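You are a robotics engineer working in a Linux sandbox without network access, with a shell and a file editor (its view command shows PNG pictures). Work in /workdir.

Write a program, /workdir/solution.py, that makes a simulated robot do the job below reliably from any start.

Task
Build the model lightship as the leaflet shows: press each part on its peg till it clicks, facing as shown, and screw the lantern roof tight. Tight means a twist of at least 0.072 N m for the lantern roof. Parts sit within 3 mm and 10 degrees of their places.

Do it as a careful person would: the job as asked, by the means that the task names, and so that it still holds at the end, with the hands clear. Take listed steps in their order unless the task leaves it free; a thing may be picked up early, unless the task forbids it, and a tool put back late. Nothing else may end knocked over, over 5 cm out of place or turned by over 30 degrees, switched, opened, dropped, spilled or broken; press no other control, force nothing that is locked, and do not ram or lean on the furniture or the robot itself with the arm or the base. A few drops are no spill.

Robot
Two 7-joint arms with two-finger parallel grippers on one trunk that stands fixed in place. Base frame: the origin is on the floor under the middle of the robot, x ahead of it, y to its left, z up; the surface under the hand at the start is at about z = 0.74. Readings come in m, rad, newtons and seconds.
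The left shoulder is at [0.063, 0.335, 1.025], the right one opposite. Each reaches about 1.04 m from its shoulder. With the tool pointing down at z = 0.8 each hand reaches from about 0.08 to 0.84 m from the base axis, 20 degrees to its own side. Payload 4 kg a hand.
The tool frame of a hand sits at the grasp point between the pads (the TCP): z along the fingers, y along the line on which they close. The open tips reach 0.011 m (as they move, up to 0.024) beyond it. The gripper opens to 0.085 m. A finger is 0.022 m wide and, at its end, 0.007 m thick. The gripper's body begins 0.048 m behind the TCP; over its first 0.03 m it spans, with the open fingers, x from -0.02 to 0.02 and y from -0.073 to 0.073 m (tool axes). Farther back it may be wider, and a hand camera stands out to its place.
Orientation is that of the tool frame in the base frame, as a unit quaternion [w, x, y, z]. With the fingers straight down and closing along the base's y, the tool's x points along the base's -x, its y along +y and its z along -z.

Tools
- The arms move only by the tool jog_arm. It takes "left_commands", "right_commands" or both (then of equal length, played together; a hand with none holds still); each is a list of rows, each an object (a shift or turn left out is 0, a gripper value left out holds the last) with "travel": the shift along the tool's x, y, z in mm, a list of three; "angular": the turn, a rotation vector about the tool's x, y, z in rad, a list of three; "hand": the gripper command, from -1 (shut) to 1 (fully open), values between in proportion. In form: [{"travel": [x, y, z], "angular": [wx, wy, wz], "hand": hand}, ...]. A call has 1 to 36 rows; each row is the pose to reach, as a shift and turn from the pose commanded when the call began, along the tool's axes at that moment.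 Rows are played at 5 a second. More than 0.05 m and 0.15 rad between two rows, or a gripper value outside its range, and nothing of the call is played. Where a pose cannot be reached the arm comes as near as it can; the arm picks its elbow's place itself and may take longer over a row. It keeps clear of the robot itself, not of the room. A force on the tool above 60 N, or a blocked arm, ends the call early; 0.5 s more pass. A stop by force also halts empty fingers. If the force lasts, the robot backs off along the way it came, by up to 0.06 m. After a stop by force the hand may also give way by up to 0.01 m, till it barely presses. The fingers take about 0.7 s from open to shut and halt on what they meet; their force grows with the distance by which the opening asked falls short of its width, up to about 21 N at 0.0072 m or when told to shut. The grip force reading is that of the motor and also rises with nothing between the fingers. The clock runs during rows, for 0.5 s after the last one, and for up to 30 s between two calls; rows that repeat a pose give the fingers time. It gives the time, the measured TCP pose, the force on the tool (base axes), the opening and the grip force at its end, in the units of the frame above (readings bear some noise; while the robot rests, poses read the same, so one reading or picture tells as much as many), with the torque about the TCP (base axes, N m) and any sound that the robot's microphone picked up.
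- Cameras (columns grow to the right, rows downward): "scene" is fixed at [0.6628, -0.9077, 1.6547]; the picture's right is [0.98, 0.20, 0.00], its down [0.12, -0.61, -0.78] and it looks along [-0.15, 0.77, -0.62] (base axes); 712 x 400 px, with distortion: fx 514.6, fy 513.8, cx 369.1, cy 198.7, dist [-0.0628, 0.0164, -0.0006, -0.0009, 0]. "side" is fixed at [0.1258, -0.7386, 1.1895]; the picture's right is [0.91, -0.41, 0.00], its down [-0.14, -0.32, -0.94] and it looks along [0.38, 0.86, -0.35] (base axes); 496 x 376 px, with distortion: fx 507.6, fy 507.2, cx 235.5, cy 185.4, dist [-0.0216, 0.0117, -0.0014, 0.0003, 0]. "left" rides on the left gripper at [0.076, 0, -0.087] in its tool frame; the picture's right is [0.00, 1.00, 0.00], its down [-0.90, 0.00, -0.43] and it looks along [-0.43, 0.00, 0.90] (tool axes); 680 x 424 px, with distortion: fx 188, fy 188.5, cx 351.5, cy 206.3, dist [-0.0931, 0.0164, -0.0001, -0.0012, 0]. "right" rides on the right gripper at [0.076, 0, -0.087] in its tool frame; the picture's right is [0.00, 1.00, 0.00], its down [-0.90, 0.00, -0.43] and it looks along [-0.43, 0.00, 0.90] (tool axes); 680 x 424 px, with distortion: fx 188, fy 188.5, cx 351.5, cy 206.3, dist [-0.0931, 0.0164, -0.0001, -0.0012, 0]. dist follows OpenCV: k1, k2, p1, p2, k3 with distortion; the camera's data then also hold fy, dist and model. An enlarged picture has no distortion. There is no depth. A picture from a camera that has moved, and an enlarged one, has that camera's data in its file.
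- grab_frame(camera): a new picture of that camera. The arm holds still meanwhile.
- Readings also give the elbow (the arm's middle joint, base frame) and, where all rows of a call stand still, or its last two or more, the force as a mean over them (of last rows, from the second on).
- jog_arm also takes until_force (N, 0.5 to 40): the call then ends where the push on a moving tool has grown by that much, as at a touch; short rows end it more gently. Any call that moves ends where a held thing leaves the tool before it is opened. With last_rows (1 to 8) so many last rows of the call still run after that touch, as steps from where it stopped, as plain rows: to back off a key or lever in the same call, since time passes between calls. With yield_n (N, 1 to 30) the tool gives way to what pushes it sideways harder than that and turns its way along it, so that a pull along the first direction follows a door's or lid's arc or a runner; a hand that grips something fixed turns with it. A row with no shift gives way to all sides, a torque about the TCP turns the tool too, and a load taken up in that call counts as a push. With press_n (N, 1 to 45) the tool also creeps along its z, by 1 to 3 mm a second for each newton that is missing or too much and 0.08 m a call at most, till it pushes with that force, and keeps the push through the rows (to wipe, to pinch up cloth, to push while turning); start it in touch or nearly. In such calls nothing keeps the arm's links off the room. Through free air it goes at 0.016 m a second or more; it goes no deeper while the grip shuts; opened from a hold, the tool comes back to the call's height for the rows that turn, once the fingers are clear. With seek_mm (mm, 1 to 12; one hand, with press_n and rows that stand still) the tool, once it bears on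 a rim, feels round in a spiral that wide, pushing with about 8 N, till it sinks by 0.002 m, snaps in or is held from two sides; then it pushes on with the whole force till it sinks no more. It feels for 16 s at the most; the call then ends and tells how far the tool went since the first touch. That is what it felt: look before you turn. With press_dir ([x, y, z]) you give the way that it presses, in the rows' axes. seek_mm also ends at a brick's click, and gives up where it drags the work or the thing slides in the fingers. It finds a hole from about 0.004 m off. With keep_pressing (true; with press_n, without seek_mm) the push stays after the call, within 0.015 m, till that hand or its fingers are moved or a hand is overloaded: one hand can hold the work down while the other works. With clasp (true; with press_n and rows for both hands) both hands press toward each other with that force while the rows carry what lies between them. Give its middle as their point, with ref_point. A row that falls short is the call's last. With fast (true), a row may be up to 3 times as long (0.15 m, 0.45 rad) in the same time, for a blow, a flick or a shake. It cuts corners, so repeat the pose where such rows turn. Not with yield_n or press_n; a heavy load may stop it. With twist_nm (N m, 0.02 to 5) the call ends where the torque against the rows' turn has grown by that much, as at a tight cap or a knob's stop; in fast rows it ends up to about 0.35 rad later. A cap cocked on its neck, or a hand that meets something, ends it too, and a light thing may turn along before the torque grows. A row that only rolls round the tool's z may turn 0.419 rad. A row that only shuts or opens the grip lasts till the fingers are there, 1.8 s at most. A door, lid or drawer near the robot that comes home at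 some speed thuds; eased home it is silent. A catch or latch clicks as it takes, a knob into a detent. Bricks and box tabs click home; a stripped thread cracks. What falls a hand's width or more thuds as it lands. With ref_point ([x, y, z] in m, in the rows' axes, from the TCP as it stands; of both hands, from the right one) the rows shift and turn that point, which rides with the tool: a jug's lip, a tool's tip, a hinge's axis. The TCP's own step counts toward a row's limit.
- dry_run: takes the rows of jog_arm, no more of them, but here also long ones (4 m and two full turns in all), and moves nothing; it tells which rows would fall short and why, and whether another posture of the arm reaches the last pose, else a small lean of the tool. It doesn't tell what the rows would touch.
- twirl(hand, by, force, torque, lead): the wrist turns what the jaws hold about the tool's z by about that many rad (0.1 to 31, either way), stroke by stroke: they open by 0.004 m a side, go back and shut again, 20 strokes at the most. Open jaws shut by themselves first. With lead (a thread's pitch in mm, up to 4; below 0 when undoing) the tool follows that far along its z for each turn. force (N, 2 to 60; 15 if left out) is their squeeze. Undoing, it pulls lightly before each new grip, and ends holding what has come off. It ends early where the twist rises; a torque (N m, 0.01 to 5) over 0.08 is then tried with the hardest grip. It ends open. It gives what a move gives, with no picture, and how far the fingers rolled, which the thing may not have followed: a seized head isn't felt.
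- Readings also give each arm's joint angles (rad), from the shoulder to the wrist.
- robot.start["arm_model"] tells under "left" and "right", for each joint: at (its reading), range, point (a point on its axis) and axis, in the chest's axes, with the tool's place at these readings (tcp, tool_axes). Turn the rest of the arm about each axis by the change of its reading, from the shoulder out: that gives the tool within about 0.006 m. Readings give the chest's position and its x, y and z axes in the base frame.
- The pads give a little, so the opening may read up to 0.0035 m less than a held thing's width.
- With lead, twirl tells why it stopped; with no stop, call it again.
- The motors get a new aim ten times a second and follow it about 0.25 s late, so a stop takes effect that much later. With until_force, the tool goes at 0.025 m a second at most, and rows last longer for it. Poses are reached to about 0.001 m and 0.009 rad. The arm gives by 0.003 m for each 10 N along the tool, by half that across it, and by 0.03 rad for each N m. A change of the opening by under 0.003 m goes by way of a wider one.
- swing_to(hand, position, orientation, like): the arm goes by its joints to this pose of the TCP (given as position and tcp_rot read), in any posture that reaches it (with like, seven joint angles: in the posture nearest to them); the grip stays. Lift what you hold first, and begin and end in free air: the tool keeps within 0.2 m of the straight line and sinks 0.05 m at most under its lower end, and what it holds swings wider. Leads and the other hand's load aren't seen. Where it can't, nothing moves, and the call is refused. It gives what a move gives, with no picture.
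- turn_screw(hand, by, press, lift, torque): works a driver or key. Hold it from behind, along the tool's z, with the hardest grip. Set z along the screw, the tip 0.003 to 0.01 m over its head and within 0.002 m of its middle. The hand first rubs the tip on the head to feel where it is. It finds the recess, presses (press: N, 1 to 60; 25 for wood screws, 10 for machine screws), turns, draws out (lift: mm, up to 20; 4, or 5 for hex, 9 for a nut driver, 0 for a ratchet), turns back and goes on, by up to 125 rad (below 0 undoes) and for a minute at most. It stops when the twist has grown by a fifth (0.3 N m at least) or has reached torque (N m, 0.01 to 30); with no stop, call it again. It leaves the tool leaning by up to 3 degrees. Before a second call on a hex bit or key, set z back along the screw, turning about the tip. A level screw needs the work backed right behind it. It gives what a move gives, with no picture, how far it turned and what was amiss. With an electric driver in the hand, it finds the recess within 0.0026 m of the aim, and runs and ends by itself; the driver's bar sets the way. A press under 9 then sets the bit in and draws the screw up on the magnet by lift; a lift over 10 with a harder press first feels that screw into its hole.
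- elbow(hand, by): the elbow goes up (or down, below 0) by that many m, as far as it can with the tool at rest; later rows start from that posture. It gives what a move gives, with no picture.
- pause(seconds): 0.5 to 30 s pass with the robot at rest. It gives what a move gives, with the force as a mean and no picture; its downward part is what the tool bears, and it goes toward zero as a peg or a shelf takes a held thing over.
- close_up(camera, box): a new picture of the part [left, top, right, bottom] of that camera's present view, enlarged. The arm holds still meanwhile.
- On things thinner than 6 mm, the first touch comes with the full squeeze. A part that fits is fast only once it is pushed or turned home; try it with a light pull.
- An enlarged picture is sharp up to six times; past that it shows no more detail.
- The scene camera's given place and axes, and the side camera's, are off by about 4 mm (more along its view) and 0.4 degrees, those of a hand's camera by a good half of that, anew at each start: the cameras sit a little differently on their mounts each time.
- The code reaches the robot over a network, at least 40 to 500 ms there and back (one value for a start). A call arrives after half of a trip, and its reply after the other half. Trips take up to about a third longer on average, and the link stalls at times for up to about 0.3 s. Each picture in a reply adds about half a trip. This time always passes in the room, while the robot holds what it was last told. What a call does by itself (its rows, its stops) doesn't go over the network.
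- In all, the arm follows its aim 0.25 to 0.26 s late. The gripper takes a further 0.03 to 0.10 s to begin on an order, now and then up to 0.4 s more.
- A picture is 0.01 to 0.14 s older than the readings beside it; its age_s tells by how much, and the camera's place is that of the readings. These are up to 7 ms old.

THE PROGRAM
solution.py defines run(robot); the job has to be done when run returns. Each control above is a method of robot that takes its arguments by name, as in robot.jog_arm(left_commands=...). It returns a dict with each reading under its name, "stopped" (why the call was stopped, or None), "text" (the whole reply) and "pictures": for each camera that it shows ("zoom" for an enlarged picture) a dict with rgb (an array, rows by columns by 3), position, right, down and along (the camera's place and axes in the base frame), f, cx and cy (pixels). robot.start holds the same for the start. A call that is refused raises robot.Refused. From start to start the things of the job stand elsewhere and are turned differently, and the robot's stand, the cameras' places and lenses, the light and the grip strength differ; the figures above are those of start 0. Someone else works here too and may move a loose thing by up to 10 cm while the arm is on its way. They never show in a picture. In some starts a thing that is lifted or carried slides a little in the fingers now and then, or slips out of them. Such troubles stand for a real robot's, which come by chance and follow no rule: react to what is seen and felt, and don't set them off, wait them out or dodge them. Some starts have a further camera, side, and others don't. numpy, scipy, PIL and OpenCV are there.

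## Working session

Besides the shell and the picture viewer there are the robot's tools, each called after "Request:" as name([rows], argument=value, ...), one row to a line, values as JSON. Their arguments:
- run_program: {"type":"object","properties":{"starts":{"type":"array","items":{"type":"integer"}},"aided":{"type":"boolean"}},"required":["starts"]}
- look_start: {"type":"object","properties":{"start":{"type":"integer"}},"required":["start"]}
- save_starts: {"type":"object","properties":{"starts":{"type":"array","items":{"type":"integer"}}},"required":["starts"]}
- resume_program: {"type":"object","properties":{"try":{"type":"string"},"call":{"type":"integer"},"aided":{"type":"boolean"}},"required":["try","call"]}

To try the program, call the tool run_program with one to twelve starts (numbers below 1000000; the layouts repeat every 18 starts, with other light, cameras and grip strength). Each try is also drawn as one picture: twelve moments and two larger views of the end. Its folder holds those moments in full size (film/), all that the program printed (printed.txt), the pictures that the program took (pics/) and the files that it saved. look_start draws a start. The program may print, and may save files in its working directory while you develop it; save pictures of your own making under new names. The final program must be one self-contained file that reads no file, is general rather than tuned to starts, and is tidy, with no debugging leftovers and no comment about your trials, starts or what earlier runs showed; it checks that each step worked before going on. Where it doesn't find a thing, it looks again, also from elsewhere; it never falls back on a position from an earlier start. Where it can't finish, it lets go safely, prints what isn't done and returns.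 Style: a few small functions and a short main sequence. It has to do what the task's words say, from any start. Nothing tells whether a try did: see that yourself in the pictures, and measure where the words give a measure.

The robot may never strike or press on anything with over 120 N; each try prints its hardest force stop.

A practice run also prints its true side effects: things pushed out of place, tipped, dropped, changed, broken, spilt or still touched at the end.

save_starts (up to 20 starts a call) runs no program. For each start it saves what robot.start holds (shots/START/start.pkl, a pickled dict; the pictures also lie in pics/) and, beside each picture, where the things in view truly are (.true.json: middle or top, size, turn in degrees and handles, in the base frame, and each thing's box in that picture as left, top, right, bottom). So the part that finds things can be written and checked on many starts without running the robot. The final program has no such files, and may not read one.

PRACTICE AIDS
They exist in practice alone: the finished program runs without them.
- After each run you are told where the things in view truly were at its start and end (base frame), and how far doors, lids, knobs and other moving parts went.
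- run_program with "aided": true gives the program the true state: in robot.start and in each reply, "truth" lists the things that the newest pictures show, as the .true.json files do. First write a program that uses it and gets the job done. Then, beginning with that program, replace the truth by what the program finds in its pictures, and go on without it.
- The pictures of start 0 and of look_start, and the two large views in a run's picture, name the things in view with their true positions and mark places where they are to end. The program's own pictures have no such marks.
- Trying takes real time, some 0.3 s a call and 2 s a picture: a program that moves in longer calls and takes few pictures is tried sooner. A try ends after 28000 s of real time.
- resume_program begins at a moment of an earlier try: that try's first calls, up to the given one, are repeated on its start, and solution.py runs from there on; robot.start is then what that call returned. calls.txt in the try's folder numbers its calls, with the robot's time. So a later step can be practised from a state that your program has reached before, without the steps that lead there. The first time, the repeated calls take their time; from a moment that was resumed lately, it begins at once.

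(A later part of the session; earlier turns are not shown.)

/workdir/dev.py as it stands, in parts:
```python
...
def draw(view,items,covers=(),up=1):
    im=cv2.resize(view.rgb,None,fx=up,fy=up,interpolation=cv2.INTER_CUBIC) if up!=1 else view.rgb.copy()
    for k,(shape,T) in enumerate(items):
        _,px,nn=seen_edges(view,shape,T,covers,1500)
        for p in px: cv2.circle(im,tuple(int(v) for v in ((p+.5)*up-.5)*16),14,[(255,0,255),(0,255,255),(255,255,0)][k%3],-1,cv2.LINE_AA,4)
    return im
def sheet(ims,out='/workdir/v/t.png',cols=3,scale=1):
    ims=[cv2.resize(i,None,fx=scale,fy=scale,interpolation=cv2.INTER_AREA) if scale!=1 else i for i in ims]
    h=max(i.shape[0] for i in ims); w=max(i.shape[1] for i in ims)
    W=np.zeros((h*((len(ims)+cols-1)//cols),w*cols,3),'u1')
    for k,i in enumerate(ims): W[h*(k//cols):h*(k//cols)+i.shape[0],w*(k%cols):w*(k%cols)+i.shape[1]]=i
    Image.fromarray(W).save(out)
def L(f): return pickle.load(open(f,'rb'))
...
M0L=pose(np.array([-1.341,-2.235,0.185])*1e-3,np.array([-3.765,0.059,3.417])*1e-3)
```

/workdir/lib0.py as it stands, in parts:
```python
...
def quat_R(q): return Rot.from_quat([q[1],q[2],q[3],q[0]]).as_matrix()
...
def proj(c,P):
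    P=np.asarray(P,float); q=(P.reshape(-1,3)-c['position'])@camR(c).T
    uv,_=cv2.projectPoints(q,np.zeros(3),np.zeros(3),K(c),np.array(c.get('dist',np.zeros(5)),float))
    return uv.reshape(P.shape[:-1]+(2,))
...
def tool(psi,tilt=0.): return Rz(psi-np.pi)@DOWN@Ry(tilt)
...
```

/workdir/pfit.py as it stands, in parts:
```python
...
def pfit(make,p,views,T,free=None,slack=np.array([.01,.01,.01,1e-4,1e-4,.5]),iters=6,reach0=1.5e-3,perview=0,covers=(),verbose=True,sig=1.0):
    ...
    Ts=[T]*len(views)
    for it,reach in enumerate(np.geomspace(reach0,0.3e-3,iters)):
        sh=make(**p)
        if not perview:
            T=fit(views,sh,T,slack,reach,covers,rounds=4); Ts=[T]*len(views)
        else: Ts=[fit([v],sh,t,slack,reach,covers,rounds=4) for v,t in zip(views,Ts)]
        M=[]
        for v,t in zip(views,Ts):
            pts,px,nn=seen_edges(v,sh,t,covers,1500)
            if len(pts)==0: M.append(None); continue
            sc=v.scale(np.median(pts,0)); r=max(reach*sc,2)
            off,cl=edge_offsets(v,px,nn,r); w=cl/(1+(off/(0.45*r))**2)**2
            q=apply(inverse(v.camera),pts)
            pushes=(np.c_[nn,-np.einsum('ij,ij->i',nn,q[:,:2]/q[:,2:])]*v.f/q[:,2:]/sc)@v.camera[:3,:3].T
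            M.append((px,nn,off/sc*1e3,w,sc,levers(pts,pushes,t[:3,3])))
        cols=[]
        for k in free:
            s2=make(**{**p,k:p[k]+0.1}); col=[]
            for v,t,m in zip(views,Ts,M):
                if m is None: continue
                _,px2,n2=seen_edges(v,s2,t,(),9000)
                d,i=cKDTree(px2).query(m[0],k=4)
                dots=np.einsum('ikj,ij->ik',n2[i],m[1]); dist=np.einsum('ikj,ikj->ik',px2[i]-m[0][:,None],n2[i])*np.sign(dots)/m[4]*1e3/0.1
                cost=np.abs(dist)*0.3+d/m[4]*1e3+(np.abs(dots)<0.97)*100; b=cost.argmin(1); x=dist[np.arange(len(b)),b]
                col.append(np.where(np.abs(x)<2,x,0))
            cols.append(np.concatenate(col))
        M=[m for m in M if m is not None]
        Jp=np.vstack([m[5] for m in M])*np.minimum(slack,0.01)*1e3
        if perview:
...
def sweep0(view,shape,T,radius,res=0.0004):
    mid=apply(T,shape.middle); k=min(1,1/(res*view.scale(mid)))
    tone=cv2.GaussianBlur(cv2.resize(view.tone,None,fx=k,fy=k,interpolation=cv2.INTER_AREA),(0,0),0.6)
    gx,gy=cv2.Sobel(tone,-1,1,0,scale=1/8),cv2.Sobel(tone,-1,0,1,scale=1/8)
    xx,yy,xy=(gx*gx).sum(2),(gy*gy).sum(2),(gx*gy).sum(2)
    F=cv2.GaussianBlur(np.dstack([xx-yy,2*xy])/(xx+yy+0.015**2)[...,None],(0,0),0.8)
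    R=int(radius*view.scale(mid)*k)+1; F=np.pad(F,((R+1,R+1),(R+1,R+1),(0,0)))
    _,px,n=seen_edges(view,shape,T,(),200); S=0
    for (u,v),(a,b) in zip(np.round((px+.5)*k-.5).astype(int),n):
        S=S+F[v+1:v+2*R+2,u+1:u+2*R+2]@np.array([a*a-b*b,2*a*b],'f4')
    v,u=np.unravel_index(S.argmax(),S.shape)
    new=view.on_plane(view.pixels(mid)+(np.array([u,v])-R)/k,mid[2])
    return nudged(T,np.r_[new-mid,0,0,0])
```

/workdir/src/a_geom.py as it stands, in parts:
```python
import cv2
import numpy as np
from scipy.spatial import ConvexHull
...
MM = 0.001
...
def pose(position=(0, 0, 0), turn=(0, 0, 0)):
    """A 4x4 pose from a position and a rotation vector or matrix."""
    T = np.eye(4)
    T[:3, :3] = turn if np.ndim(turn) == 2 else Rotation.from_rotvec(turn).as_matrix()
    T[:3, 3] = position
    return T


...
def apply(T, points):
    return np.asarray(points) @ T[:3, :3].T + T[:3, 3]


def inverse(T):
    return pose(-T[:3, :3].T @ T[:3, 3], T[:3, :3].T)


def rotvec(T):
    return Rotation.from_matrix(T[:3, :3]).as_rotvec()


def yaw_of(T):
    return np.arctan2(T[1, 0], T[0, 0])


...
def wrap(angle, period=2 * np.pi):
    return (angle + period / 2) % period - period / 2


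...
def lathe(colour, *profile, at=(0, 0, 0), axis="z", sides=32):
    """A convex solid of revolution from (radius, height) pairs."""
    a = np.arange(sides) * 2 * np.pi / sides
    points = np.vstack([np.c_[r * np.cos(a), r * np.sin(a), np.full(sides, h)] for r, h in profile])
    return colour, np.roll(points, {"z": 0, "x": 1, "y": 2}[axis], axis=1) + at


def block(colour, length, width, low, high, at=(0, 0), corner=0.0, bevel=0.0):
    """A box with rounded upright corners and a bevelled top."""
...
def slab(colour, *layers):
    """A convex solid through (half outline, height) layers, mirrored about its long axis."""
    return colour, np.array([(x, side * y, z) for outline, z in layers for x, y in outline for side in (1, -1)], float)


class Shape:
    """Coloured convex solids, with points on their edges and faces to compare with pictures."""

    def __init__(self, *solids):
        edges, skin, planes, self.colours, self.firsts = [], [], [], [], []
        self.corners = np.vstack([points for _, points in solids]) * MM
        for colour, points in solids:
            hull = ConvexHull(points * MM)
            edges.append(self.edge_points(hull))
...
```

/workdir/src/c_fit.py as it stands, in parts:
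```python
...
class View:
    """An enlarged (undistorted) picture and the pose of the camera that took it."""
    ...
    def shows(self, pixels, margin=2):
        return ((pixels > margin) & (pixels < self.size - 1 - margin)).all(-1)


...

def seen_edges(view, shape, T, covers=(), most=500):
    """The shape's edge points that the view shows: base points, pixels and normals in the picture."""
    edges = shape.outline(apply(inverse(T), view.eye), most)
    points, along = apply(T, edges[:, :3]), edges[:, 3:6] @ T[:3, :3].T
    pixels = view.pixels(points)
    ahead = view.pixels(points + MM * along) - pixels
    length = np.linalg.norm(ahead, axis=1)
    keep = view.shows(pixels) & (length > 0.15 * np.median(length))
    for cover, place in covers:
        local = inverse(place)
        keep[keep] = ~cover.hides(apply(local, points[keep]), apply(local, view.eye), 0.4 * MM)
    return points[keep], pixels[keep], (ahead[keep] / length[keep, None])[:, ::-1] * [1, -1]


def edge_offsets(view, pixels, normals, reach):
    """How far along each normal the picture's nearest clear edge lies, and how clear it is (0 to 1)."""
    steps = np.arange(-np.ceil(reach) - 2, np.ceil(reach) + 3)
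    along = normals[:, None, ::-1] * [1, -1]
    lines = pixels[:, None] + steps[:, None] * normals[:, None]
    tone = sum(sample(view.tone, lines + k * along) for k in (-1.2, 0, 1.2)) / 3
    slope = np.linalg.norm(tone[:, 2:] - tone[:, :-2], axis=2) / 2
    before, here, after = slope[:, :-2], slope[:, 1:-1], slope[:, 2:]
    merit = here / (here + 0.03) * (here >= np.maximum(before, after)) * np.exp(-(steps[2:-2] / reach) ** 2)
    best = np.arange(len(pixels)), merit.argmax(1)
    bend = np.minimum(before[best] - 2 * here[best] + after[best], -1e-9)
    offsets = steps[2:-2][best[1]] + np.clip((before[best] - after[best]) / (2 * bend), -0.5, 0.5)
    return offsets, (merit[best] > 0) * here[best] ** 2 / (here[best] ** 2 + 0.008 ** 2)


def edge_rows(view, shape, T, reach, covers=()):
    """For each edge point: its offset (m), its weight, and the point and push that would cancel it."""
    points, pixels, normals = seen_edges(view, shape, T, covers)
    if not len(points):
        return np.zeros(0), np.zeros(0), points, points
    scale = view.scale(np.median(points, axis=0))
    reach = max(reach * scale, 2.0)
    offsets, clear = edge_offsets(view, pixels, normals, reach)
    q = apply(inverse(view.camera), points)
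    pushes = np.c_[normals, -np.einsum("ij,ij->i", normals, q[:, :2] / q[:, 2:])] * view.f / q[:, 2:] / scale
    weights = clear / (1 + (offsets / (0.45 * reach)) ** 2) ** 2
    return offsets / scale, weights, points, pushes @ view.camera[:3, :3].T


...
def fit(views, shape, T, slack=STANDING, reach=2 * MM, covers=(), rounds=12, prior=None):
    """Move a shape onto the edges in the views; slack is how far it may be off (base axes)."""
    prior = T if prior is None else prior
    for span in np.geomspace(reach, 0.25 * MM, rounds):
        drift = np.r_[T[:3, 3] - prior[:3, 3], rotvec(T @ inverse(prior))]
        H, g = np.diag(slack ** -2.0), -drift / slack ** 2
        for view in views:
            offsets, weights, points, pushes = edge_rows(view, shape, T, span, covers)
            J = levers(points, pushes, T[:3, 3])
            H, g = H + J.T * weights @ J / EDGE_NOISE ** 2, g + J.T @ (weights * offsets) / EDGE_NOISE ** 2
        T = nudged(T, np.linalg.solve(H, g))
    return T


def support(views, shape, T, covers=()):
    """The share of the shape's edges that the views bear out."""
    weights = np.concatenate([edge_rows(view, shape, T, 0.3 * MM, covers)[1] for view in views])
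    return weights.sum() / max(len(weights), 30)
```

View /workdir/v/t.png

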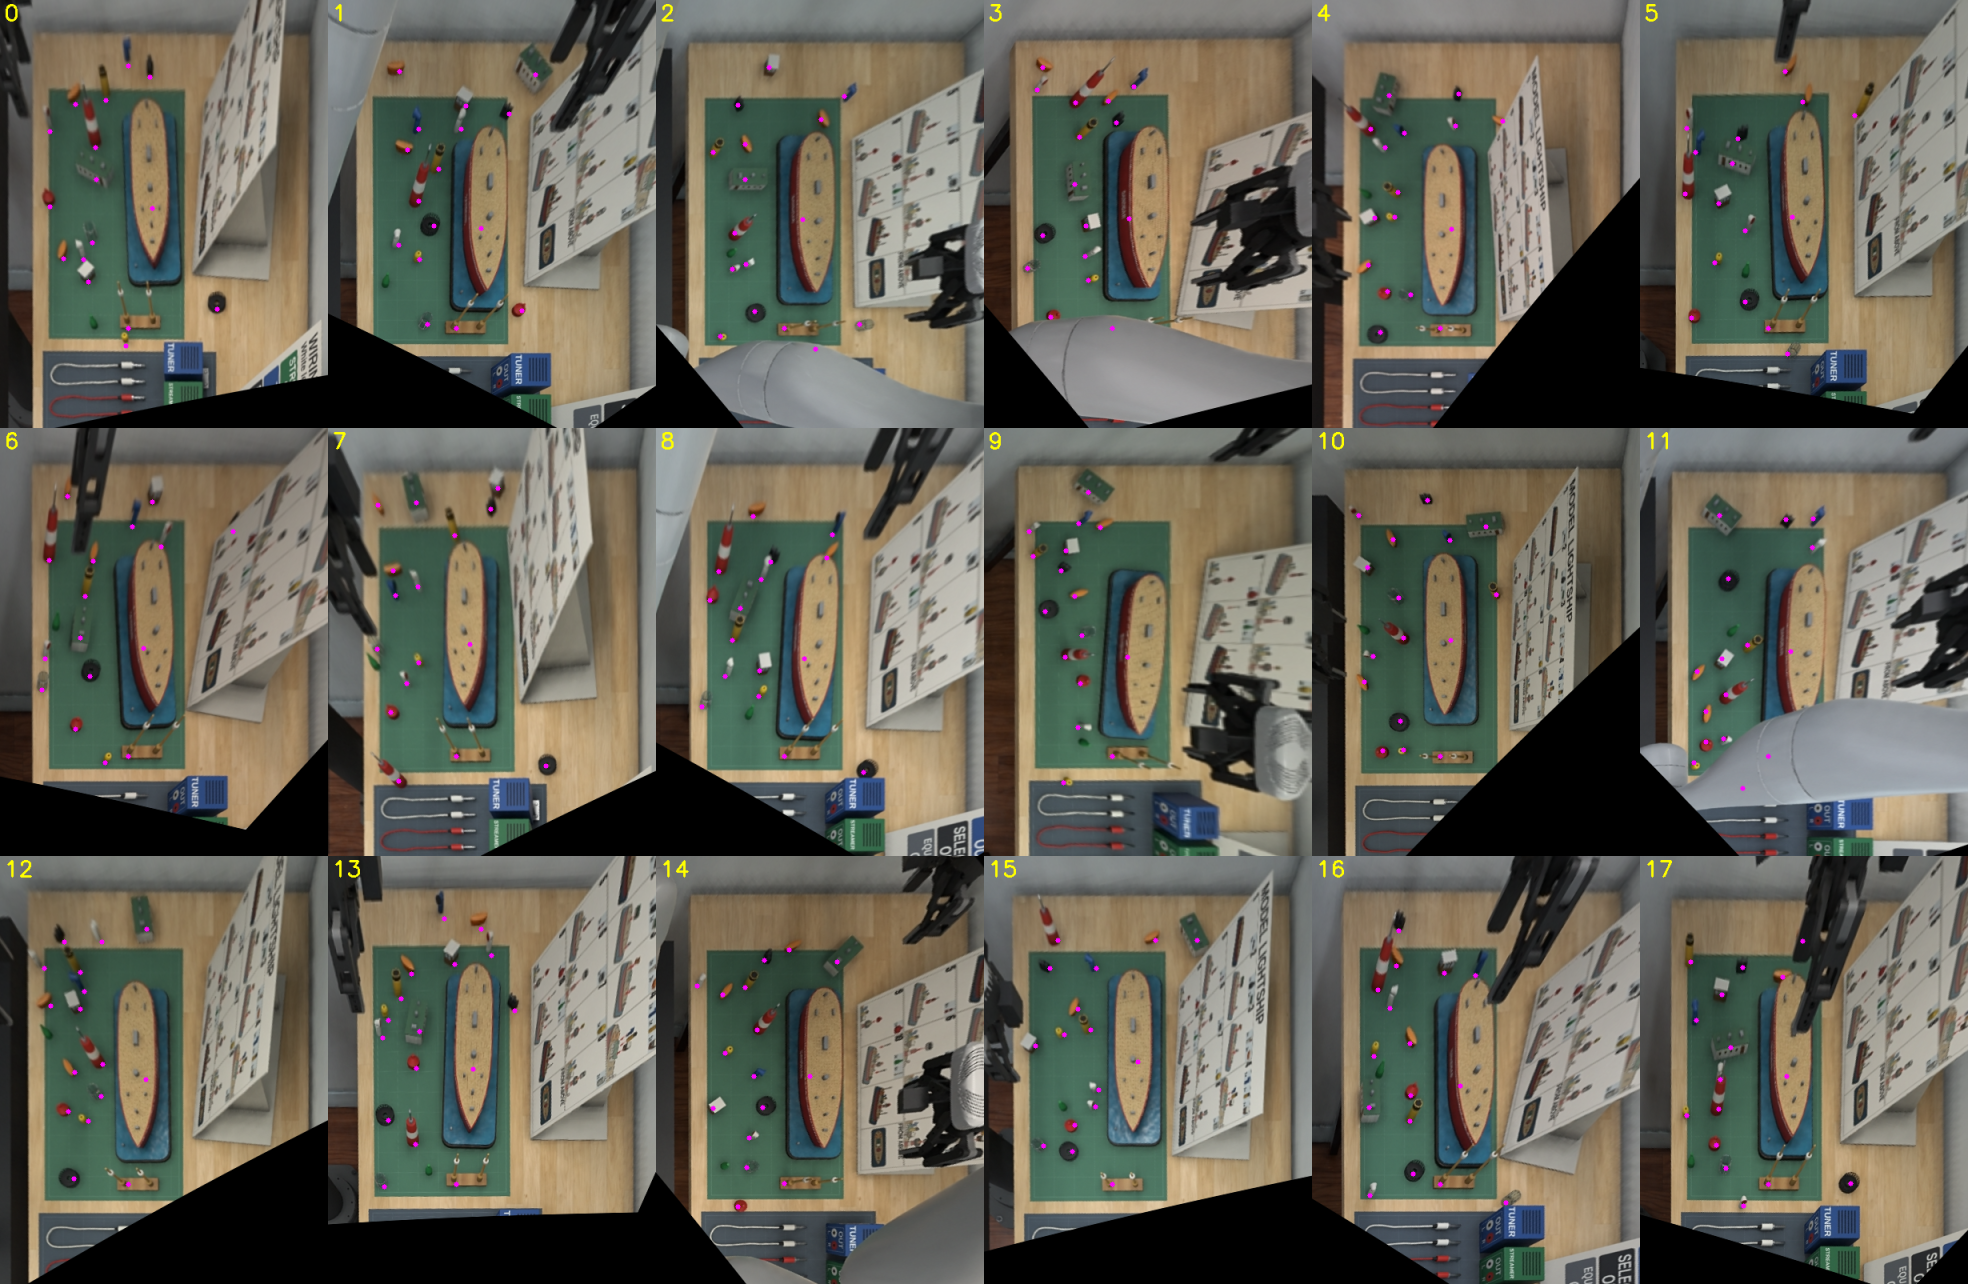

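```bash
cd /workdir; python - <<'E'
import re
s=open('src/a_geom.py').read()
i=s.index('class Shape:')
s=s[:i]+'''def shifted(solids, offset):
    return [(colour, points + offset) for colour, points in solids]


def thinned(rows, most):
    return rows if len(rows) <= most else rows[np.linspace(0, len(rows) - 1, most).astype(int)]


class Shape:
    """Coloured convex solids, with points on their edges and faces to compare with pictures."""

    def __init__(self, *solids):
        hulls = [ConvexHull(points * MM) for _, points in solids]
        skins = [self.skin_points(hull) for hull in hulls]
        self.solids = solids
        self.edges, self.skin = np.vstack([self.edge_points(hull) for hull in hulls]), np.vstack(skins)
        self.colours = np.repeat([colour for colour, _ in solids], [len(skin) for skin in skins])
        self.opaque = [(np.unique(hull.equations.round(7), axis=0), hull.min_bound, hull.max_bound)
                       for hull, (colour, _) in zip(hulls, solids) if colour != "glass"]
        corners = np.vstack([hull.points for hull in hulls])
        self.corners = corners[ConvexHull(corners).vertices]
        self.low, self.high = corners.min(0), corners.max(0)
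        self.middle, self.radius = (self.low + self.high) / 2, np.linalg.norm(self.high - self.low) / 2

    @staticmethod
    def edge_points(hull):
        """Rows of point, direction, the normals of the two faces that meet there, and a lot number."""
        face, corner = np.nonzero(hull.neighbors > np.arange(len(hull.neighbors))[:, None])
        normals = np.c_[hull.equations[face, :3], hull.equations[hull.neighbors[face, corner], :3]]
        a, b = (hull.points[hull.simplices[face, (corner + k) % 3]] for k in (1, 2))
        length = np.linalg.norm(b - a, axis=1)
        counts = np.ceil(length / MM).astype(int) * (np.sum(normals[:, :3] * normals[:, 3:], axis=1) < 0.9999)
        i = np.repeat(np.arange(len(counts)), counts)
        share = (np.arange(len(i)) - (counts.cumsum() - counts)[i] + 0.5) / counts[i]
        lots = np.arange(len(i)) * 0.618 % 1 * MM * counts[i] / length[i]
        return np.c_[a[i] + (b - a)[i] * share[:, None], (b - a)[i] / length[i, None], normals[i], lots]

    @staticmethod
    def skin_points(hull):
        """Rows of point and normal, spread evenly over the faces."""
        corners = hull.points[hull.simplices]
        areas = np.linalg.norm(np.cross(corners[:, 1] - corners[:, 0], corners[:, 2] - corners[:, 0]), axis=1).cumsum()
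        count = int(np.clip(areas[-1] / 2 / (2 * MM) ** 2, 8, 6000))
        faces = np.searchsorted(areas, (np.arange(count) + 0.5) / count * areas[-1])
        shares = np.random.default_rng(0).dirichlet([1, 1, 1], count)
        return np.c_[np.einsum("nk,nkj->nj", shares, corners[faces]), hull.equations[faces, :3]]

    def hides(self, points, eye, grow=-0.2 * MM):
        """Which points lie in or behind this shape as seen from the eye (all in its own frame)."""
        hidden = np.zeros(len(points), bool)
        sight = eye - points + 1e-12
        for planes, low, high in self.opaque:
            ends = (low - MM - points) / sight, (high + MM - points) / sight
            near = np.flatnonzero(~hidden & (np.maximum(np.minimum(*ends).max(1), 0) < np.maximum(*ends).min(1)))
            rate = sight[near] @ planes[:, :3].T + 1e-12
            way = (grow - points[near] @ planes[:, :3].T - planes[:, 3]) / rate
            hidden[near] = np.where(rate < 0, way, 0).max(1).clip(0) < np.where(rate > 0, way, 1).min(1).clip(None, 1)
        return hidden

    def gap(self, points):
        """How near the points (in its own frame) come to this shape; below zero inside it."""
        gaps = [(points @ planes[:, :3].T + planes[:, 3]).max(1).min(initial=1.0) for planes, _, _ in self.opaque]
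        return min(gaps)

    def outline(self, eye):
        """Points and directions on the outline and the sharp edges that face the eye."""
        e = self.edges
        sight = eye - e[:, :3]
        front = [np.einsum("ij,ij->i", sight, e[:, k:k + 3]) > 0 for k in (6, 9)]
        sharp = np.einsum("ij,ij->i", e[:, 6:9], e[:, 9:12]) < 0.6
        e = e[(front[0] != front[1]) | (front[0] & sharp)]
        sight = eye - e[:, :3]
        return e[np.linalg.norm(np.cross(sight, e[:, 3:6]), axis=1) > e[:, 12] * np.linalg.norm(sight, axis=1), :6]

    def faces(self, eye, most):
        """Points on the faces that the eye sees, and their colours."""
        sight = eye - self.skin[:, :3]
        facing = np.einsum("ij,ij->i", sight, self.skin[:, 3:]) / np.linalg.norm(sight, axis=1)
        chosen = thinned(np.flatnonzero(facing > 0.1 + 0.8 * (np.arange(len(facing)) * 0.618 % 1)), 3 * most)
        chosen = thinned(chosen[~self.hides(self.skin[chosen, :3], eye, -0.05 * MM)], most)
        return self.skin[chosen, :3], self.colours[chosen]
'''
s=s.replace("import cv2\n","from dataclasses import dataclass\nfrom functools import lru_cache\n\nimport cv2\n")
open('src/a_geom.py','w').write(s)

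s=open('src/c_fit.py').read()
i=s.index('def seen_edges'); j=s.index('def edge_offsets')
s=s[:i]+'''def seen_edges(view, shape, T, covers=(), most=500):
    """The shape's edge points and their directions (in its own frame) that the view shows."""
    eye = apply(inverse(T), view.eye)
    edges = shape.outline(eye)
    edges = thinned(edges[view.shows(view.pixels(apply(T, edges[:, :3])))], 3 * most)
    edges = edges[~shape.hides(edges[:, :3], eye)]
    for cover, place in covers:
        local = inverse(place) @ T
        edges = edges[~cover.hides(apply(local, edges[:, :3]), apply(local, eye), 0.5 * MM)]
    return thinned(edges, most)


def drawn(view, edges, T):
    """Those edge points in the base frame, as pixels, and their normals in the picture."""
    points = apply(T, edges[:, :3])
    pixels = view.pixels(points)
    ahead = view.pixels(apply(T, edges[:, :3] + MM * edges[:, 3:])) - pixels
    return points, pixels, ahead[:, ::-1] * [1, -1] / np.linalg.norm(ahead, axis=1, keepdims=True)


'''+s[j:]
i=s.index('def edge_rows'); j=s.index('    if not len(points):\n        return np.zeros(0)')
s=s[:i]+'''def edge_rows(view, edges, T, reach):
    """For each edge point: its offset (m), its weight, and the point and push that would cancel it."""
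    points, pixels, normals = drawn(view, edges, T)
'''+s[j:]
s=s.replace('''    for span in np.geomspace(reach, 0.25 * MM, rounds):
''','''    for n, span in enumerate(np.geomspace(reach, 0.25 * MM, rounds)):
        if n % 3 == 0:
            seen = [seen_edges(view, shape, T, covers) for view in views]
''').replace('''        for view in views:
            offsets, weights, points, pushes = edge_rows(view, shape, T, span, covers)''','''        for view, edges in zip(views, seen):
            offsets, weights, points, pushes = edge_rows(view, edges, T, span)''').replace("edge_rows(view, shape, T, 0.3 * MM, covers)[1]","edge_rows(view, seen_edges(view, shape, T, covers), T, 0.3 * MM)[1]")
open('src/c_fit.py','w').write(s)
s=open('dev.py').read()
s=s.replace("_,px,nn=seen_edges(view,shape,T,covers,1500)","_,px,nn=drawn(view,seen_edges(view,shape,T,covers,1500),T)")
open('dev.py','w').write(s)
s=open('pfit.py').read()
s=s.replace("pts,px,nn=seen_edges(v,sh,t,covers,1500)","pts,px,nn=drawn(v,seen_edges(v,sh,t,covers,1500),t)").replace("_,px2,n2=seen_edges(v,s2,t,(),9000)","_,px2,n2=drawn(v,seen_edges(v,s2,t,(),9000),t)").replace("_,px,n=seen_edges(view,shape,T,(),200)","_,px,n=drawn(view,seen_edges(view,shape,T,(),200),T)")
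open('pfit.py','w').write(s)
E
cat > src/b_models.py <<'E'


# ---------------------------------------------------------------- the kit and the gripper (sizes in mm)

def round_peg(radius, low, high, x, y=0):
    return lathe("grey", (radius, low), (radius, high - 0.8), (radius - 0.7, high), at=(x, y, 0), sides=16)


def flat_peg(length, width, low, high, x, y=0):
    return block("grey", length, width, low, high, at=(x, y), bevel=0.7)


def cowl(colour, *profile):
    return lathe(colour, *profile, axis="x", at=(0, 0, 25.55))


SHEER = np.c_[[-188.7, -183.7, -170.6, -150, -110, -50, 20, 70, 110, 145, 172, 189],
              [6.05, 17, 29.1, 37.1, 41.5, 42.9, 43, 39.9, 32.8, 23.2, 11.5, 2]]
DECK = np.c_[[-186.7, -182, -169.5, -149.5, -109.9, -50, 19.9, 69.8, 109.6, 144.3, 171.1, 187],
             [5.6, 15.8, 27.4, 35.1, 39.5, 40.9, 41, 37.9, 30.8, 21.3, 9.7, 0.9]]
HULL = Shape(
    block("black", 420, 135, 0, 8, corner=20), block("sea", 414, 129, 7, 12, corner=18),
    slab("red", (SHEER * [0.95, 0.85], 11), (SHEER, 49.9)), slab("wood", (DECK, 48), (DECK, 50)),
    round_peg(2.93, 49, 61.7, -168.7), round_peg(2.93, 49, 61.7, 111.2), round_peg(5.7, 49, 60.8, 24.7),
    round_peg(2.9, 11, 20, 178, -48), flat_peg(30, 9.8, 49, 57.8, -56), flat_peg(4.6, 9.3, 49, 56.7, 146.8),
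    *[flat_peg(13.4, 4, 49, 55.3, -128.6, side * 19.9) for side in (1, -1)],
    *[flat_peg(4.4, 4.4, 49, 57.2, 71.8, side * 20.2) for side in (1, -1)])
RACK = Shape(block("wood", 90, 26, 0, 6))
BOAT = np.array([(end * x, y) for end in (1, -1) for x, y in ((22.4, 1.3), (19.1, 4.2), (12.3, 6.6), (4.5, 7.8))])


@dataclass(frozen=True, eq=False)
class Kind:
    """A kind of part: its shape, the turn after which it looks alike (0 if round), and how to hold it.

    A grip is the direction in which the fingers close, the width there and the grip's middle along it.
    The finger tips go as low as the first of the heights that is free.
    """
    name: str
    shape: Shape
    period: float
    grips: tuple
    heights: tuple


WINDLASS = Kind("windlass", Shape(
    block("black", 16, 24, 0, 10.4, corner=3),
    lathe("black", (5, -2.6), (6, -1.6), (6, 1.6), (5, 2.6), axis="y", at=(0, 0, 14.1)),
    lathe("black", (3.1, -11), (3.1, 11), axis="y", at=(0, 0, 14.1)),
    *[lathe("black", (1.2, end * 5.6), (5, end * 12), axis="y", at=(0, 0, 14.1)) for end in (1, -1)]),
    np.pi, ((0, 16, 0), (90, 24, 0)), (3,))
DECKHOUSE = Kind("deckhouse", Shape(
    block("white", 84, 40, 0, 21, corner=3), block("sage", 83.6, 39.6, 20, 22, corner=3),
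    flat_peg(4.4, 4.4, 21, 28.3, -29.3), round_peg(3.75, 21, 29.7, -4), flat_peg(8, 10.5, 21, 29.3, 25)),
    2 * np.pi, ((90, 40, 0),), (4,))
VENTILATOR = Kind("ventilator", Shape(
    lathe("white", (6.5, 0), (6.5, 21.7)), cowl("white", (3, -6.45), (5.45, -3), (6.2, 1.4), (5.2, 6.1)),
    cowl("white", (4.4, -4.3), (8, 7.1))),
    2 * np.pi, ((0, 13.6, 0.3), (90, 16, 0)), (11,))
LIFEBOAT = Kind("lifeboat", Shape(
    slab("orange", (BOAT * [0.76, 0.8], 0), (BOAT, 12.5), (BOAT * [0.82, 0.3], 15))),
    np.pi, ((90, 15.6, 0),), (3,))
HORN = Kind("fog horn", Shape(
    lathe("blue", (6.5, 0), (6.5, 21.2)), cowl("blue", (3, 6.5), (5.5, 3), (6, -6.1), (5, -11)),
    cowl("blue", (3.1, -0.2), (8.9, -12))),
    2 * np.pi, ((0, 18.5, -2.75), (90, 17.8, 0)), (11,))
FUNNEL = Kind("funnel", Shape(
    lathe("yellow", (9.5, 0), (9.5, 42)), lathe("black", (9.52, 33.5), (9.52, 41.7)),
    lathe("black", (8, 41), (8, 42.1))),
    0, ((0, 19, 0),), (16, 24))
WHEELHOUSE = Kind("wheelhouse", Shape(
    block("brown", 23, 31, 0, 21, corner=2), block("white", 26, 34, 20, 22, corner=1)),
    np.pi, ((90, 34, 0), (0, 26, 0)), (4,))
TOWER = Kind("light tower", Shape(
    lathe("red", (15.3, 0), (10.3, 69)), lathe("white", (13.35, 28), (11.97, 47)),
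    lathe("grey", (4.85, 68), (4.85, 76)), lathe("grey", (1.95, 75), (1.95, 107))),
    0, ((0, 24.5, 0),), (40, 52))
GALLERY = Kind("railed gallery", Shape(
    lathe("black", (23, 0), (23, 12))),
    0, ((0, 46, 0),), (2,))
LENS = Kind("beacon lens", Shape(
    lathe("yellow", (6, 0), (7.9, 4), (7.9, 15), (6, 19)), lathe("black", (2.3, 18), (2.3, 19.1))),
    0, ((0, 15.6, 0),), (9,))
SLEEVE = Kind("lantern sleeve", Shape(
    lathe("glass", (12.4, 0), (12.4, 26)), lathe("glass", (11, 25.9), (11, 26))),
    0, ((0, 25, 0),), (14,))
ROOF = Kind("lantern roof", Shape(
    lathe("red", (14.8, 0), (14.8, 9.1), (4, 19.2)), lathe("red", (4, 18), (2.9, 24))),
    0, ((0, 29.6, 0),), (2,))
BUOY = Kind("buoy", Shape(
    lathe("green", (9, 0), (9, 10.7), (3, 27.6)), lathe("green", (2.9, 26), (2.9, 31.7))),
    0, ((0, 18, 0),), (3,))
MAST = Kind("mast", Shape(
    lathe("tan", (7, 0), (7, 17.6)), lathe("tan", (3.2, 17), (1.85, 107.7)), lathe("white", (6, 77.6), (6, 83.7))),
    0, ((0, 12, 0),), (66,))


def tip_of(opening):
    """How far the finger tips reach beyond the TCP at this opening."""
    return np.sqrt(0.0571 ** 2 - (opening / 2 - 0.0049) ** 2) - 0.032


@lru_cache(maxsize=None)
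def gripper(opening_mm):
    """The hand with its wrist and camera, in the tool's frame."""
    w, tip = opening_mm / 2, tip_of(opening_mm * MM) / MM
    fingers = []
    for side in (1, -1):
        for half, outline in ((11, ((w, tip), (w + 8, tip), (w + 8, tip - 38), (w, tip - 38))),
                              (13.5, ((w + 6, tip - 17), (w + 15, tip - 24), (w + 32, tip - 47), (w + 32, tip - 57),
                                      (w + 2, tip - 50), (w + 2, tip - 38))),
                              (19.5, ((w + 2, tip - 42), (w + 14, tip - 40), (w + 32, tip - 50), (70, -90),
                                      (25, -90), (7, -77)))):
            fingers.append(("black", np.array([(x, side * y, z) for x in (half, -half) for y, z in outline])))
    return Shape(*fingers, block("black", 62, 76, -150, -63, corner=15),
                 lathe("white", (48, -360), (48, -130), sides=12), block("black", 66, 64, -135, -78, at=(62, 0)))
E
python - <<'E'
from dev import *
import lib0
D=L('runs/006_start0/data.pkl'); d=D[6]; v=View(d[2],M0L); T=pose(d[3]['left_position'],lib0.quat_R(d[3]['left_tcp_rot']))
t=time.time(); g=gripper(85); print(time.time()-t)
v.rgb=(255*(v.rgb/255)**0.5).astype('u1')
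a=draw(v,[(g,T)],up=2)
ims=[a]
for s in (0,13,3):
  st=L(f'shots/{s}/start.pkl'); c=st['pictures']['scene']; im=cv2.resize(c['rgb'],None,fx=4,fy=4,interpolation=cv2.INTER_CUBIC)
  T=pose(st['right_position'],lib0.quat_R(st['right_tcp_rot']))
  e=g.outline(apply(inverse(T),c['position'])); e=e[~g.hides(e[:,:3],apply(inverse(T),c['position']))]
  uv=lib0.proj(c,apply(T,e[:,:3]))*4+1.5
  for p in uv: cv2.circle(im,tuple(p.astype(int)),1,(255,0,255),-1)
  u,w=lib0.proj(c,apply(T,[0,0,-.08]))*4
  u=int(np.clip(u,680,2848-680)); w=int(np.clip(w,423,1600-423))
  ims.append(im[w-423:w+423,u-680:u+680])
sheet(ims,cols=2,scale=0.7)
E
```

```text
0.020920276641845703
```

View /workdir/v/t.png

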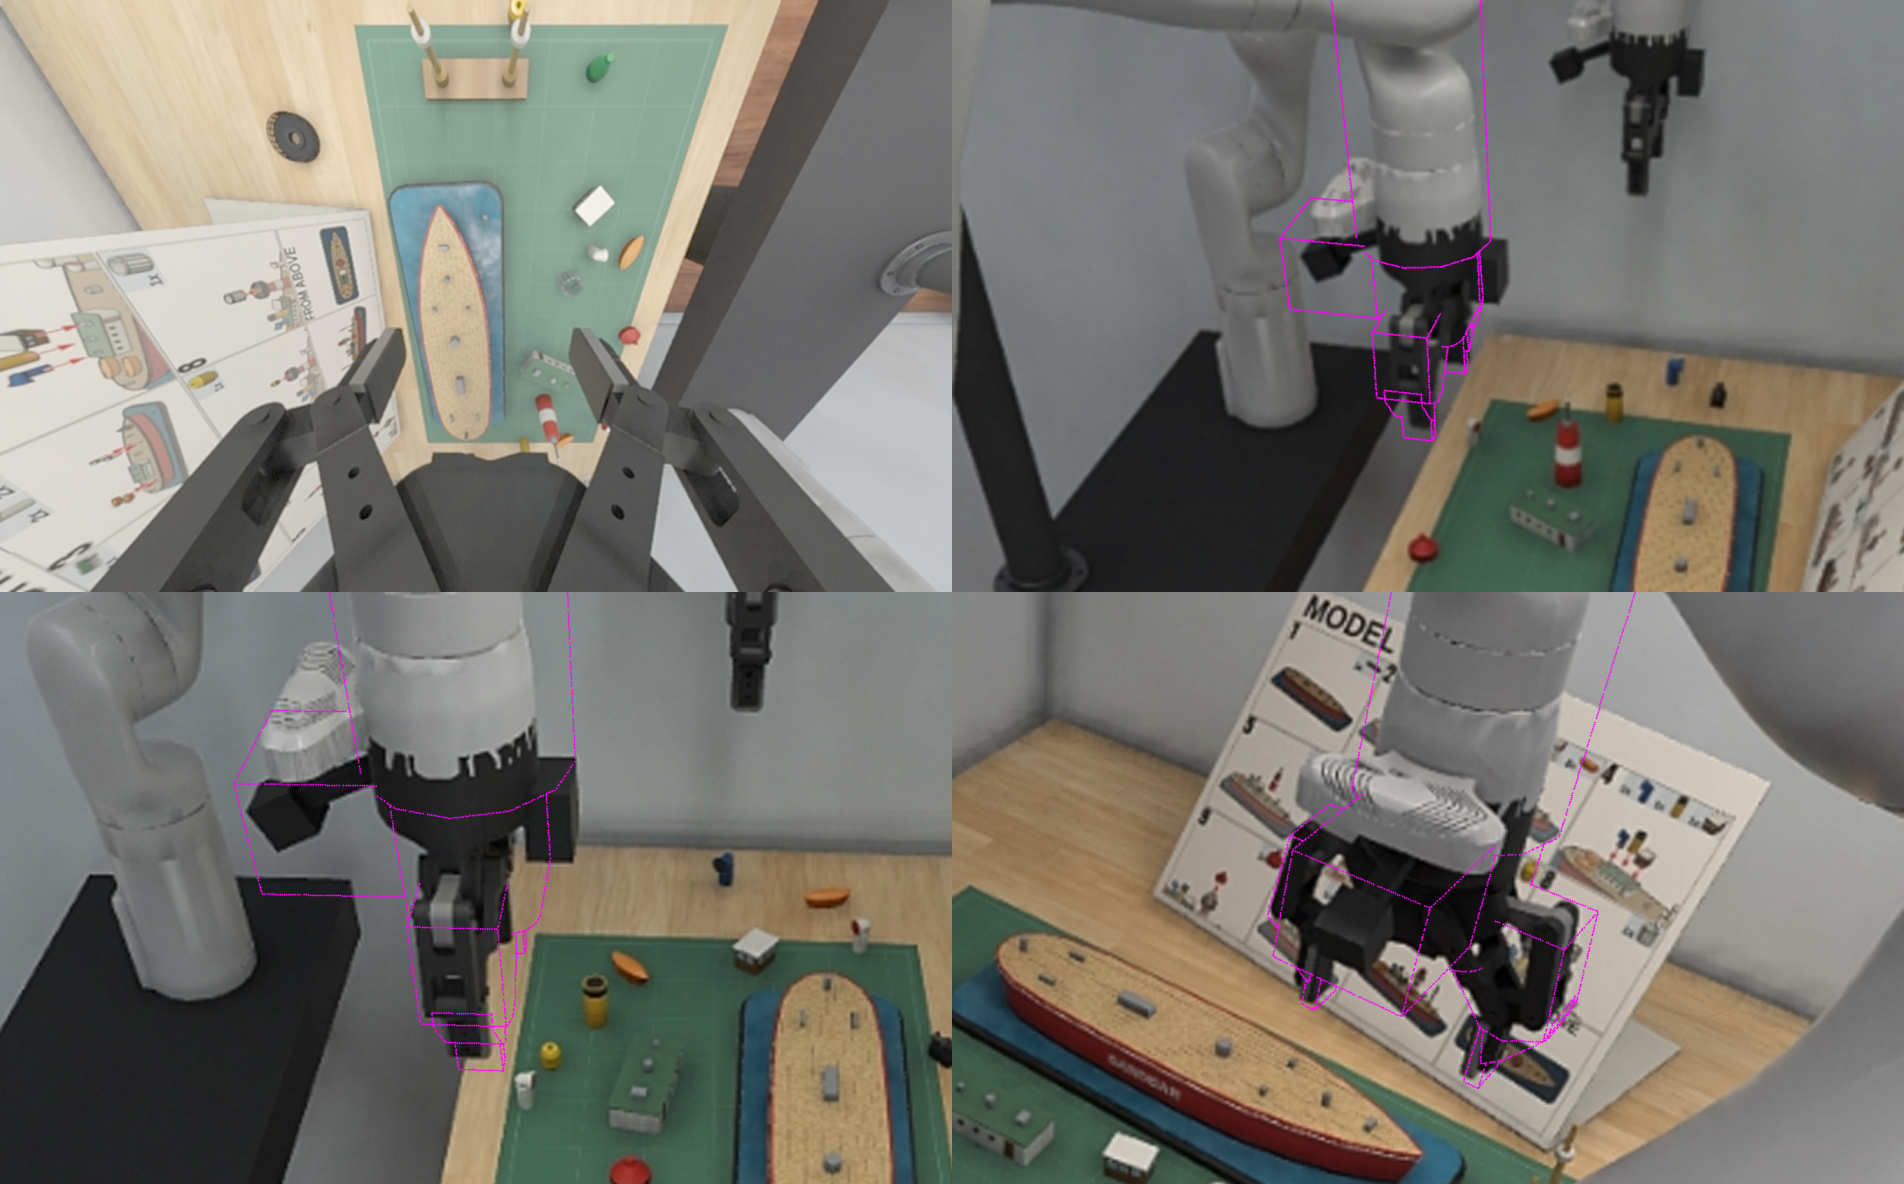

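```bash
cd /workdir; python - <<'E'
s=open('src/b_models.py').read()
i=s.index('@lru_cache')
s=s[:i]+'''@lru_cache(maxsize=None)
def fingers(opening_mm):
    """The fingers with their links, in the tool's frame."""
    w, tip = opening_mm / 2, tip_of(opening_mm * MM) / MM
    pad = (w, tip), (w + 8, tip), (w + 8, tip - 38), (w, tip - 38)
    knuckle = (w + 5, tip - 17), (w + 14, tip - 24), (w + 32, tip - 47), (w + 32, tip - 57), (w + 2, tip - 50)
    links = (w + 2, tip - 42), (w + 14, tip - 40), (w + 32, tip - 50), (70, -90), (25, -90), (7, -77)
    return Shape(*[("black", np.array([(x, side * y, z) for x in (half, -half) for y, z in outline]))
                   for half, outline in ((11, pad), (13.5, knuckle), (19.5, links)) for side in (1, -1)])


WRIST = Shape(block("black", 62, 76, -150, -63, corner=15), lathe("white", (47, -360), (47, -125), sides=12),
              block("black", 38, 34, -125, -80, at=(82, 0)), block("black", 125, 40, -135, -108, at=(2, 0)),
              block("black", 30, 40, -135, -82, at=(-47, 0)), block("white", 60, 96, -170, -128, at=(56, 0)))
'''
open('src/b_models.py','w').write(s)
E
cat > src/d_hand.py <<'E'


# ---------------------------------------------------------------- moving a hand

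UPPER_ARM, FOREARM, WRIST_TO_TCP, FULL_OPENING = 0.421, 0.314, 0.309, 0.085


def pointing(heading, tilt=0.0):
    """The tool pointing down with its camera toward the heading, the fingers tilted that way."""
    return Rotation.from_euler("ZXY", [heading, np.pi, tilt]).as_matrix()


def raised(T, by):
    return pose(T[:3, 3] + [0, 0, by], T[:3, :3])


class Hand:
    """One arm with its gripper and camera."""

    def __init__(self, robot, side):
        self.robot, self.side = robot, side
        self.shoulder = np.array(robot.start["chest position"]) + robot.start["arm_model"][side]["point"][1]
        self.note(robot.start)
        self.lens = robot.start["pictures"][side]
        self.camera = inverse(self.tool) @ View(self.lens).camera
        self.mount = np.eye(4)

    def note(self, reply):
        w, x, y, z = reply[self.side + "_tcp_rot"]
        self.tool = pose(reply[self.side + "_position"], Rotation.from_quat([x, y, z, w]).as_matrix())
        self.opening, self.reply = reply[self.side + "_opening"], reply
        return reply

    def fingers(self):
        return fingers(round(self.opening / MM)), self.tool

    def bearing(self, tool):
        """The direction from the shoulder to the wrist, and the wrist's offset from the shoulder."""
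        arm = apply(tool, [0, 0, -WRIST_TO_TCP]) - self.shoulder
        return np.arctan2(arm[1], arm[0]), arm

    def strain(self, tool):
        """How near the arm, with its elbow up, is to a limit in this pose: 1 and more is out of reach."""
        bearing, arm = self.bearing(tool)
        span = np.linalg.norm(arm)
        bend = np.arccos(np.clip((FOREARM ** 2 + span ** 2 - UPPER_ARM ** 2) / (2 * FOREARM * span), -1, 1))
        forearm = Rotation.from_euler("ZY", [bearing, bend - np.arcsin(arm[2] / span)]).as_matrix()
        x, y, z = (forearm.T @ tool[:3, :3]).T
        flex, twist = np.arccos(z[0]), np.arctan2(z[1], -z[2])
        roll = np.arctan2(y[0], x[0])
        return max(abs(span - 0.495) / 0.232, abs(flex - 1.05) / 0.92, abs(twist) / 1.3, abs(roll) / 2.75)

    def between(self, a, b, step=45 * MM):
        """Poses along the straight way from a to b; the wrist rolls the way round that it can."""
        ends = []
        for T in (a, b):
            axis = np.cross([0, 0, -1], T[:3, 2])
            lean = axis / np.sinc(np.arccos(np.clip(-T[2, 2], -1, 1)) / np.pi)
            bearing = self.bearing(T)[0]
            ends.append(np.r_[T[:3, 3], lean, bearing + wrap(yaw_of(pose(turn=-lean) @ T) - bearing)])
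        change = ends[1] - ends[0]
        count = int(max(np.linalg.norm(change[:3]) / step, np.linalg.norm(change[3:]) / 0.14)) + 1
        return [pose(p[:3], p[3:6]) @ pose(turn=pointing(p[6])) for p in np.linspace(*ends, count + 1)[1:]]

    def play(self, poses, opening=None, **options):
        """Go through the poses, a row each; returns why the arm stopped early, or None."""
        grip = {} if opening is None else {"hand": float(np.clip(2 * opening / FULL_OPENING - 1, -1, 1))}
        for first in range(0, len(poses), 21):
            steps = [inverse(self.tool) @ T for T in poses[first:first + 21]]
            rows = [{"travel": (T[:3, 3] / MM).tolist(), "angular": rotvec(T).tolist(), **grip} for T in steps]
            if self.note(self.robot.jog_arm(**{self.side + "_commands": rows}, **options))["stopped"]:
                return self.reply["stopped"]
        return None

    def move(self, *targets, opening=None, step=45 * MM, **options):
        poses = []
        for a, b in zip((self.tool, *targets), targets):
            poses += self.between(a, b, step) + [b]
        return self.play(poses, opening, **options)

    def settle(self, target, within=0.3 * MM, point=(0, 0, 0)):
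        """Correct the pose until that point of the tool stands where it should."""
        for _ in range(4):
            if np.linalg.norm(apply(self.tool, point) - apply(target, point)) < within:
                break
            self.move(target)

    def grip(self, opening):
        self.play([self.tool], opening)

    def look(self, points):
        """An enlarged picture that takes in the points."""
        lens = self.lens
        q = apply(inverse(self.tool @ self.camera @ self.mount), points)
        q = (q[:, :2] / q[:, 2:].clip(0.02)).clip(-1.6, 1.6)
        r2 = (q ** 2).sum(1, keepdims=True)
        pixels = q * (1 + lens["dist"][0] * r2 + lens["dist"][1] * r2 ** 2) * lens["f"] + [lens["cx"], lens["cy"]]
        size = np.array(lens["rgb"].shape[1::-1])
        half = size * np.clip((np.ptp(pixels, axis=0) / size).max(), 1 / 6, 0.9) / 2
        middle = ((pixels.min(0) + pixels.max(0)) / 2).clip(half, size - 1 - half)
        box = np.r_[middle - half, middle + half].round().astype(int).tolist()
        return View(self.note(self.robot.close_up(camera=self.side, box=box))["pictures"]["zoom"], self.mount)
E
python - <<'E'
from dev import *
import lib0
class R: start=L('shots/0/start.pkl')
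print(R.start['pictures']['left'].keys()); print(R.start['text'][:1500])
H={s:Hand(R,s) for s in ('left','right')}
print(H['left'].camera,H['right'].camera, H['left'].shoulder)
print(pointing(0.3,0.2)-lib0.tool(0.3,0.2))
def ang(self,tool):
        bearing, arm = self.bearing(tool)
        span = np.linalg.norm(arm)
        bend = np.arccos(np.clip((FOREARM ** 2 + span ** 2 - UPPER_ARM ** 2) / (2 * FOREARM * span), -1, 1))
        forearm = Rotation.from_euler("ZY", [bearing, bend - np.arcsin(arm[2] / span)]).as_matrix()
        x, y, z = (forearm.T @ tool[:3, :3]).T
        return np.array([span,np.arccos(z[0]), np.arctan2(z[1], -z[2]),np.arctan2(y[0], x[0])])
for d in L('runs/007_start14/data.pkl')[:13]:
    h=H[d[1]]; r=d[3]; T=pose(r['left_position'],lib0.quat_R(r['left_tcp_rot']))
    print(ang(h,T),r['left_joint angles'],round(h.strain(T),2))
E
```

```text
dict_keys(['position', 'right', 'down', 'along', 'f', 'cx', 'cy', 'fy', 'dist', 'model', 'age_s', 'rgb'])
t: 0.0
left_position: [0.4573, 0.4289, 1.0243]
left_tcp_rot: [0.0, 0.0, 1.0, 0.0]
left_wrist_force: [-0.3, -0.4, -0.6]
left_moment: [0.01, 0.01, -0.01]
left_opening: 0.0854
left_finger_force: 0.0
left_joint angles: [0.529, 0.393, 1.105, 1.644, -0.36, 1.328, -2.508]
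left_elbow: [0.2072, 0.2535, 1.409]
right_position: [0.3748, -0.0329, 1.0493]
right_tcp_rot: [0.0, 0.0, 1.0, 0.0]
right_wrist_force: [0.4, -0.1, -0.2]
right_moment: [0.04, -0.02, 0.01]
right_opening: 0.0852
right_finger_force: 0.0
right_joint angles: [0.679, 0.307, -0.105, 1.48, 0.033, 1.354, 2.356]
right_elbow: [0.164, -0.2562, 1.4289]
chest position: [-0.0, 0.0, 1.0249]
chest axes: [[1.0, 0.0, 0.0], [0.0, 1.0, 0.0], [0.0, 0.0, 1.0]]
[[ 0.002 -0.902 -0.432  0.075]
 [ 1.     0.001  0.002  0.001]
 [-0.001 -0.432  0.902 -0.087]
 [ 0.     0.     0.     1.   ]] [[ 0.001 -0.902 -0.432  0.076]
 [ 1.     0.001  0.001  0.001]
 [-0.001 -0.432  0.902 -0.087]
 [ 0.     0.     0.     1.   ]] [0.063 0.335 1.025]
[[ 0.  0.  0.]
 [ 0. -0. -0.]
 [ 0.  0. -0.]]
[0.423 0.758 0.    0.221] [0.279, 0.438, 0.103, 1.941, -0.065, 0.766, -0.141] 0.32
[ 0.479  0.853 -0.     0.191] [0.246, 0.543, 0.103, 1.744, -0.072, 0.86, -0.112] 0.21
[0.377 0.689 0.001 0.256] [0.311, 0.347, 0.096, 2.098, -0.051, 0.696, -0.182] 0.51
[ 0.415  0.746 -0.003  0.037] [0.108, 0.422, 0.11, 1.969, -0.068, 0.754, 0.044] 0.35
[0.442 0.792 0.    0.387] [0.435, 0.469, 0.087, 1.878, -0.054, 0.798, -0.319] 0.28
[ 0.458  1.01  -0.002  0.219] [0.29, 0.307, 0.112, 1.819, -0.042, 1.016, -0.162] 0.16
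[ 0.491  0.876 -0.     1.496] [0.524, 0.579, 0.36, 1.707, -0.246, 0.904, -1.26] 0.54
[0.515 0.92  0.003 2.464] [0.644, 0.674, 0.642, 1.623, -0.459, 1.002, -2.054] 0.9
[ 0.471  0.839  0.002 -1.116] [-0.113, 0.55, -0.271, 1.759, 0.188, 0.855, 0.96] 0.41
[ 0.501  0.892  0.    -2.302] [-0.281, 0.67, -0.586, 1.641, 0.433, 0.962, 1.946] 0.84
[0.334 0.222 0.421 0.67 ] [0.48, 0.36, 0.279, 2.243, -0.099, 0.209, -0.136] 0.9
[ 0.537  1.29  -0.061  0.14 ] [0.216, 0.672, 0.099, 1.518, -0.112, 1.3, -0.079] 0.26
[ 0.422  0.757 -0.006  0.216] [0.288, 0.435, 0.113, 1.946, -0.073, 0.766, -0.133] 0.32
```

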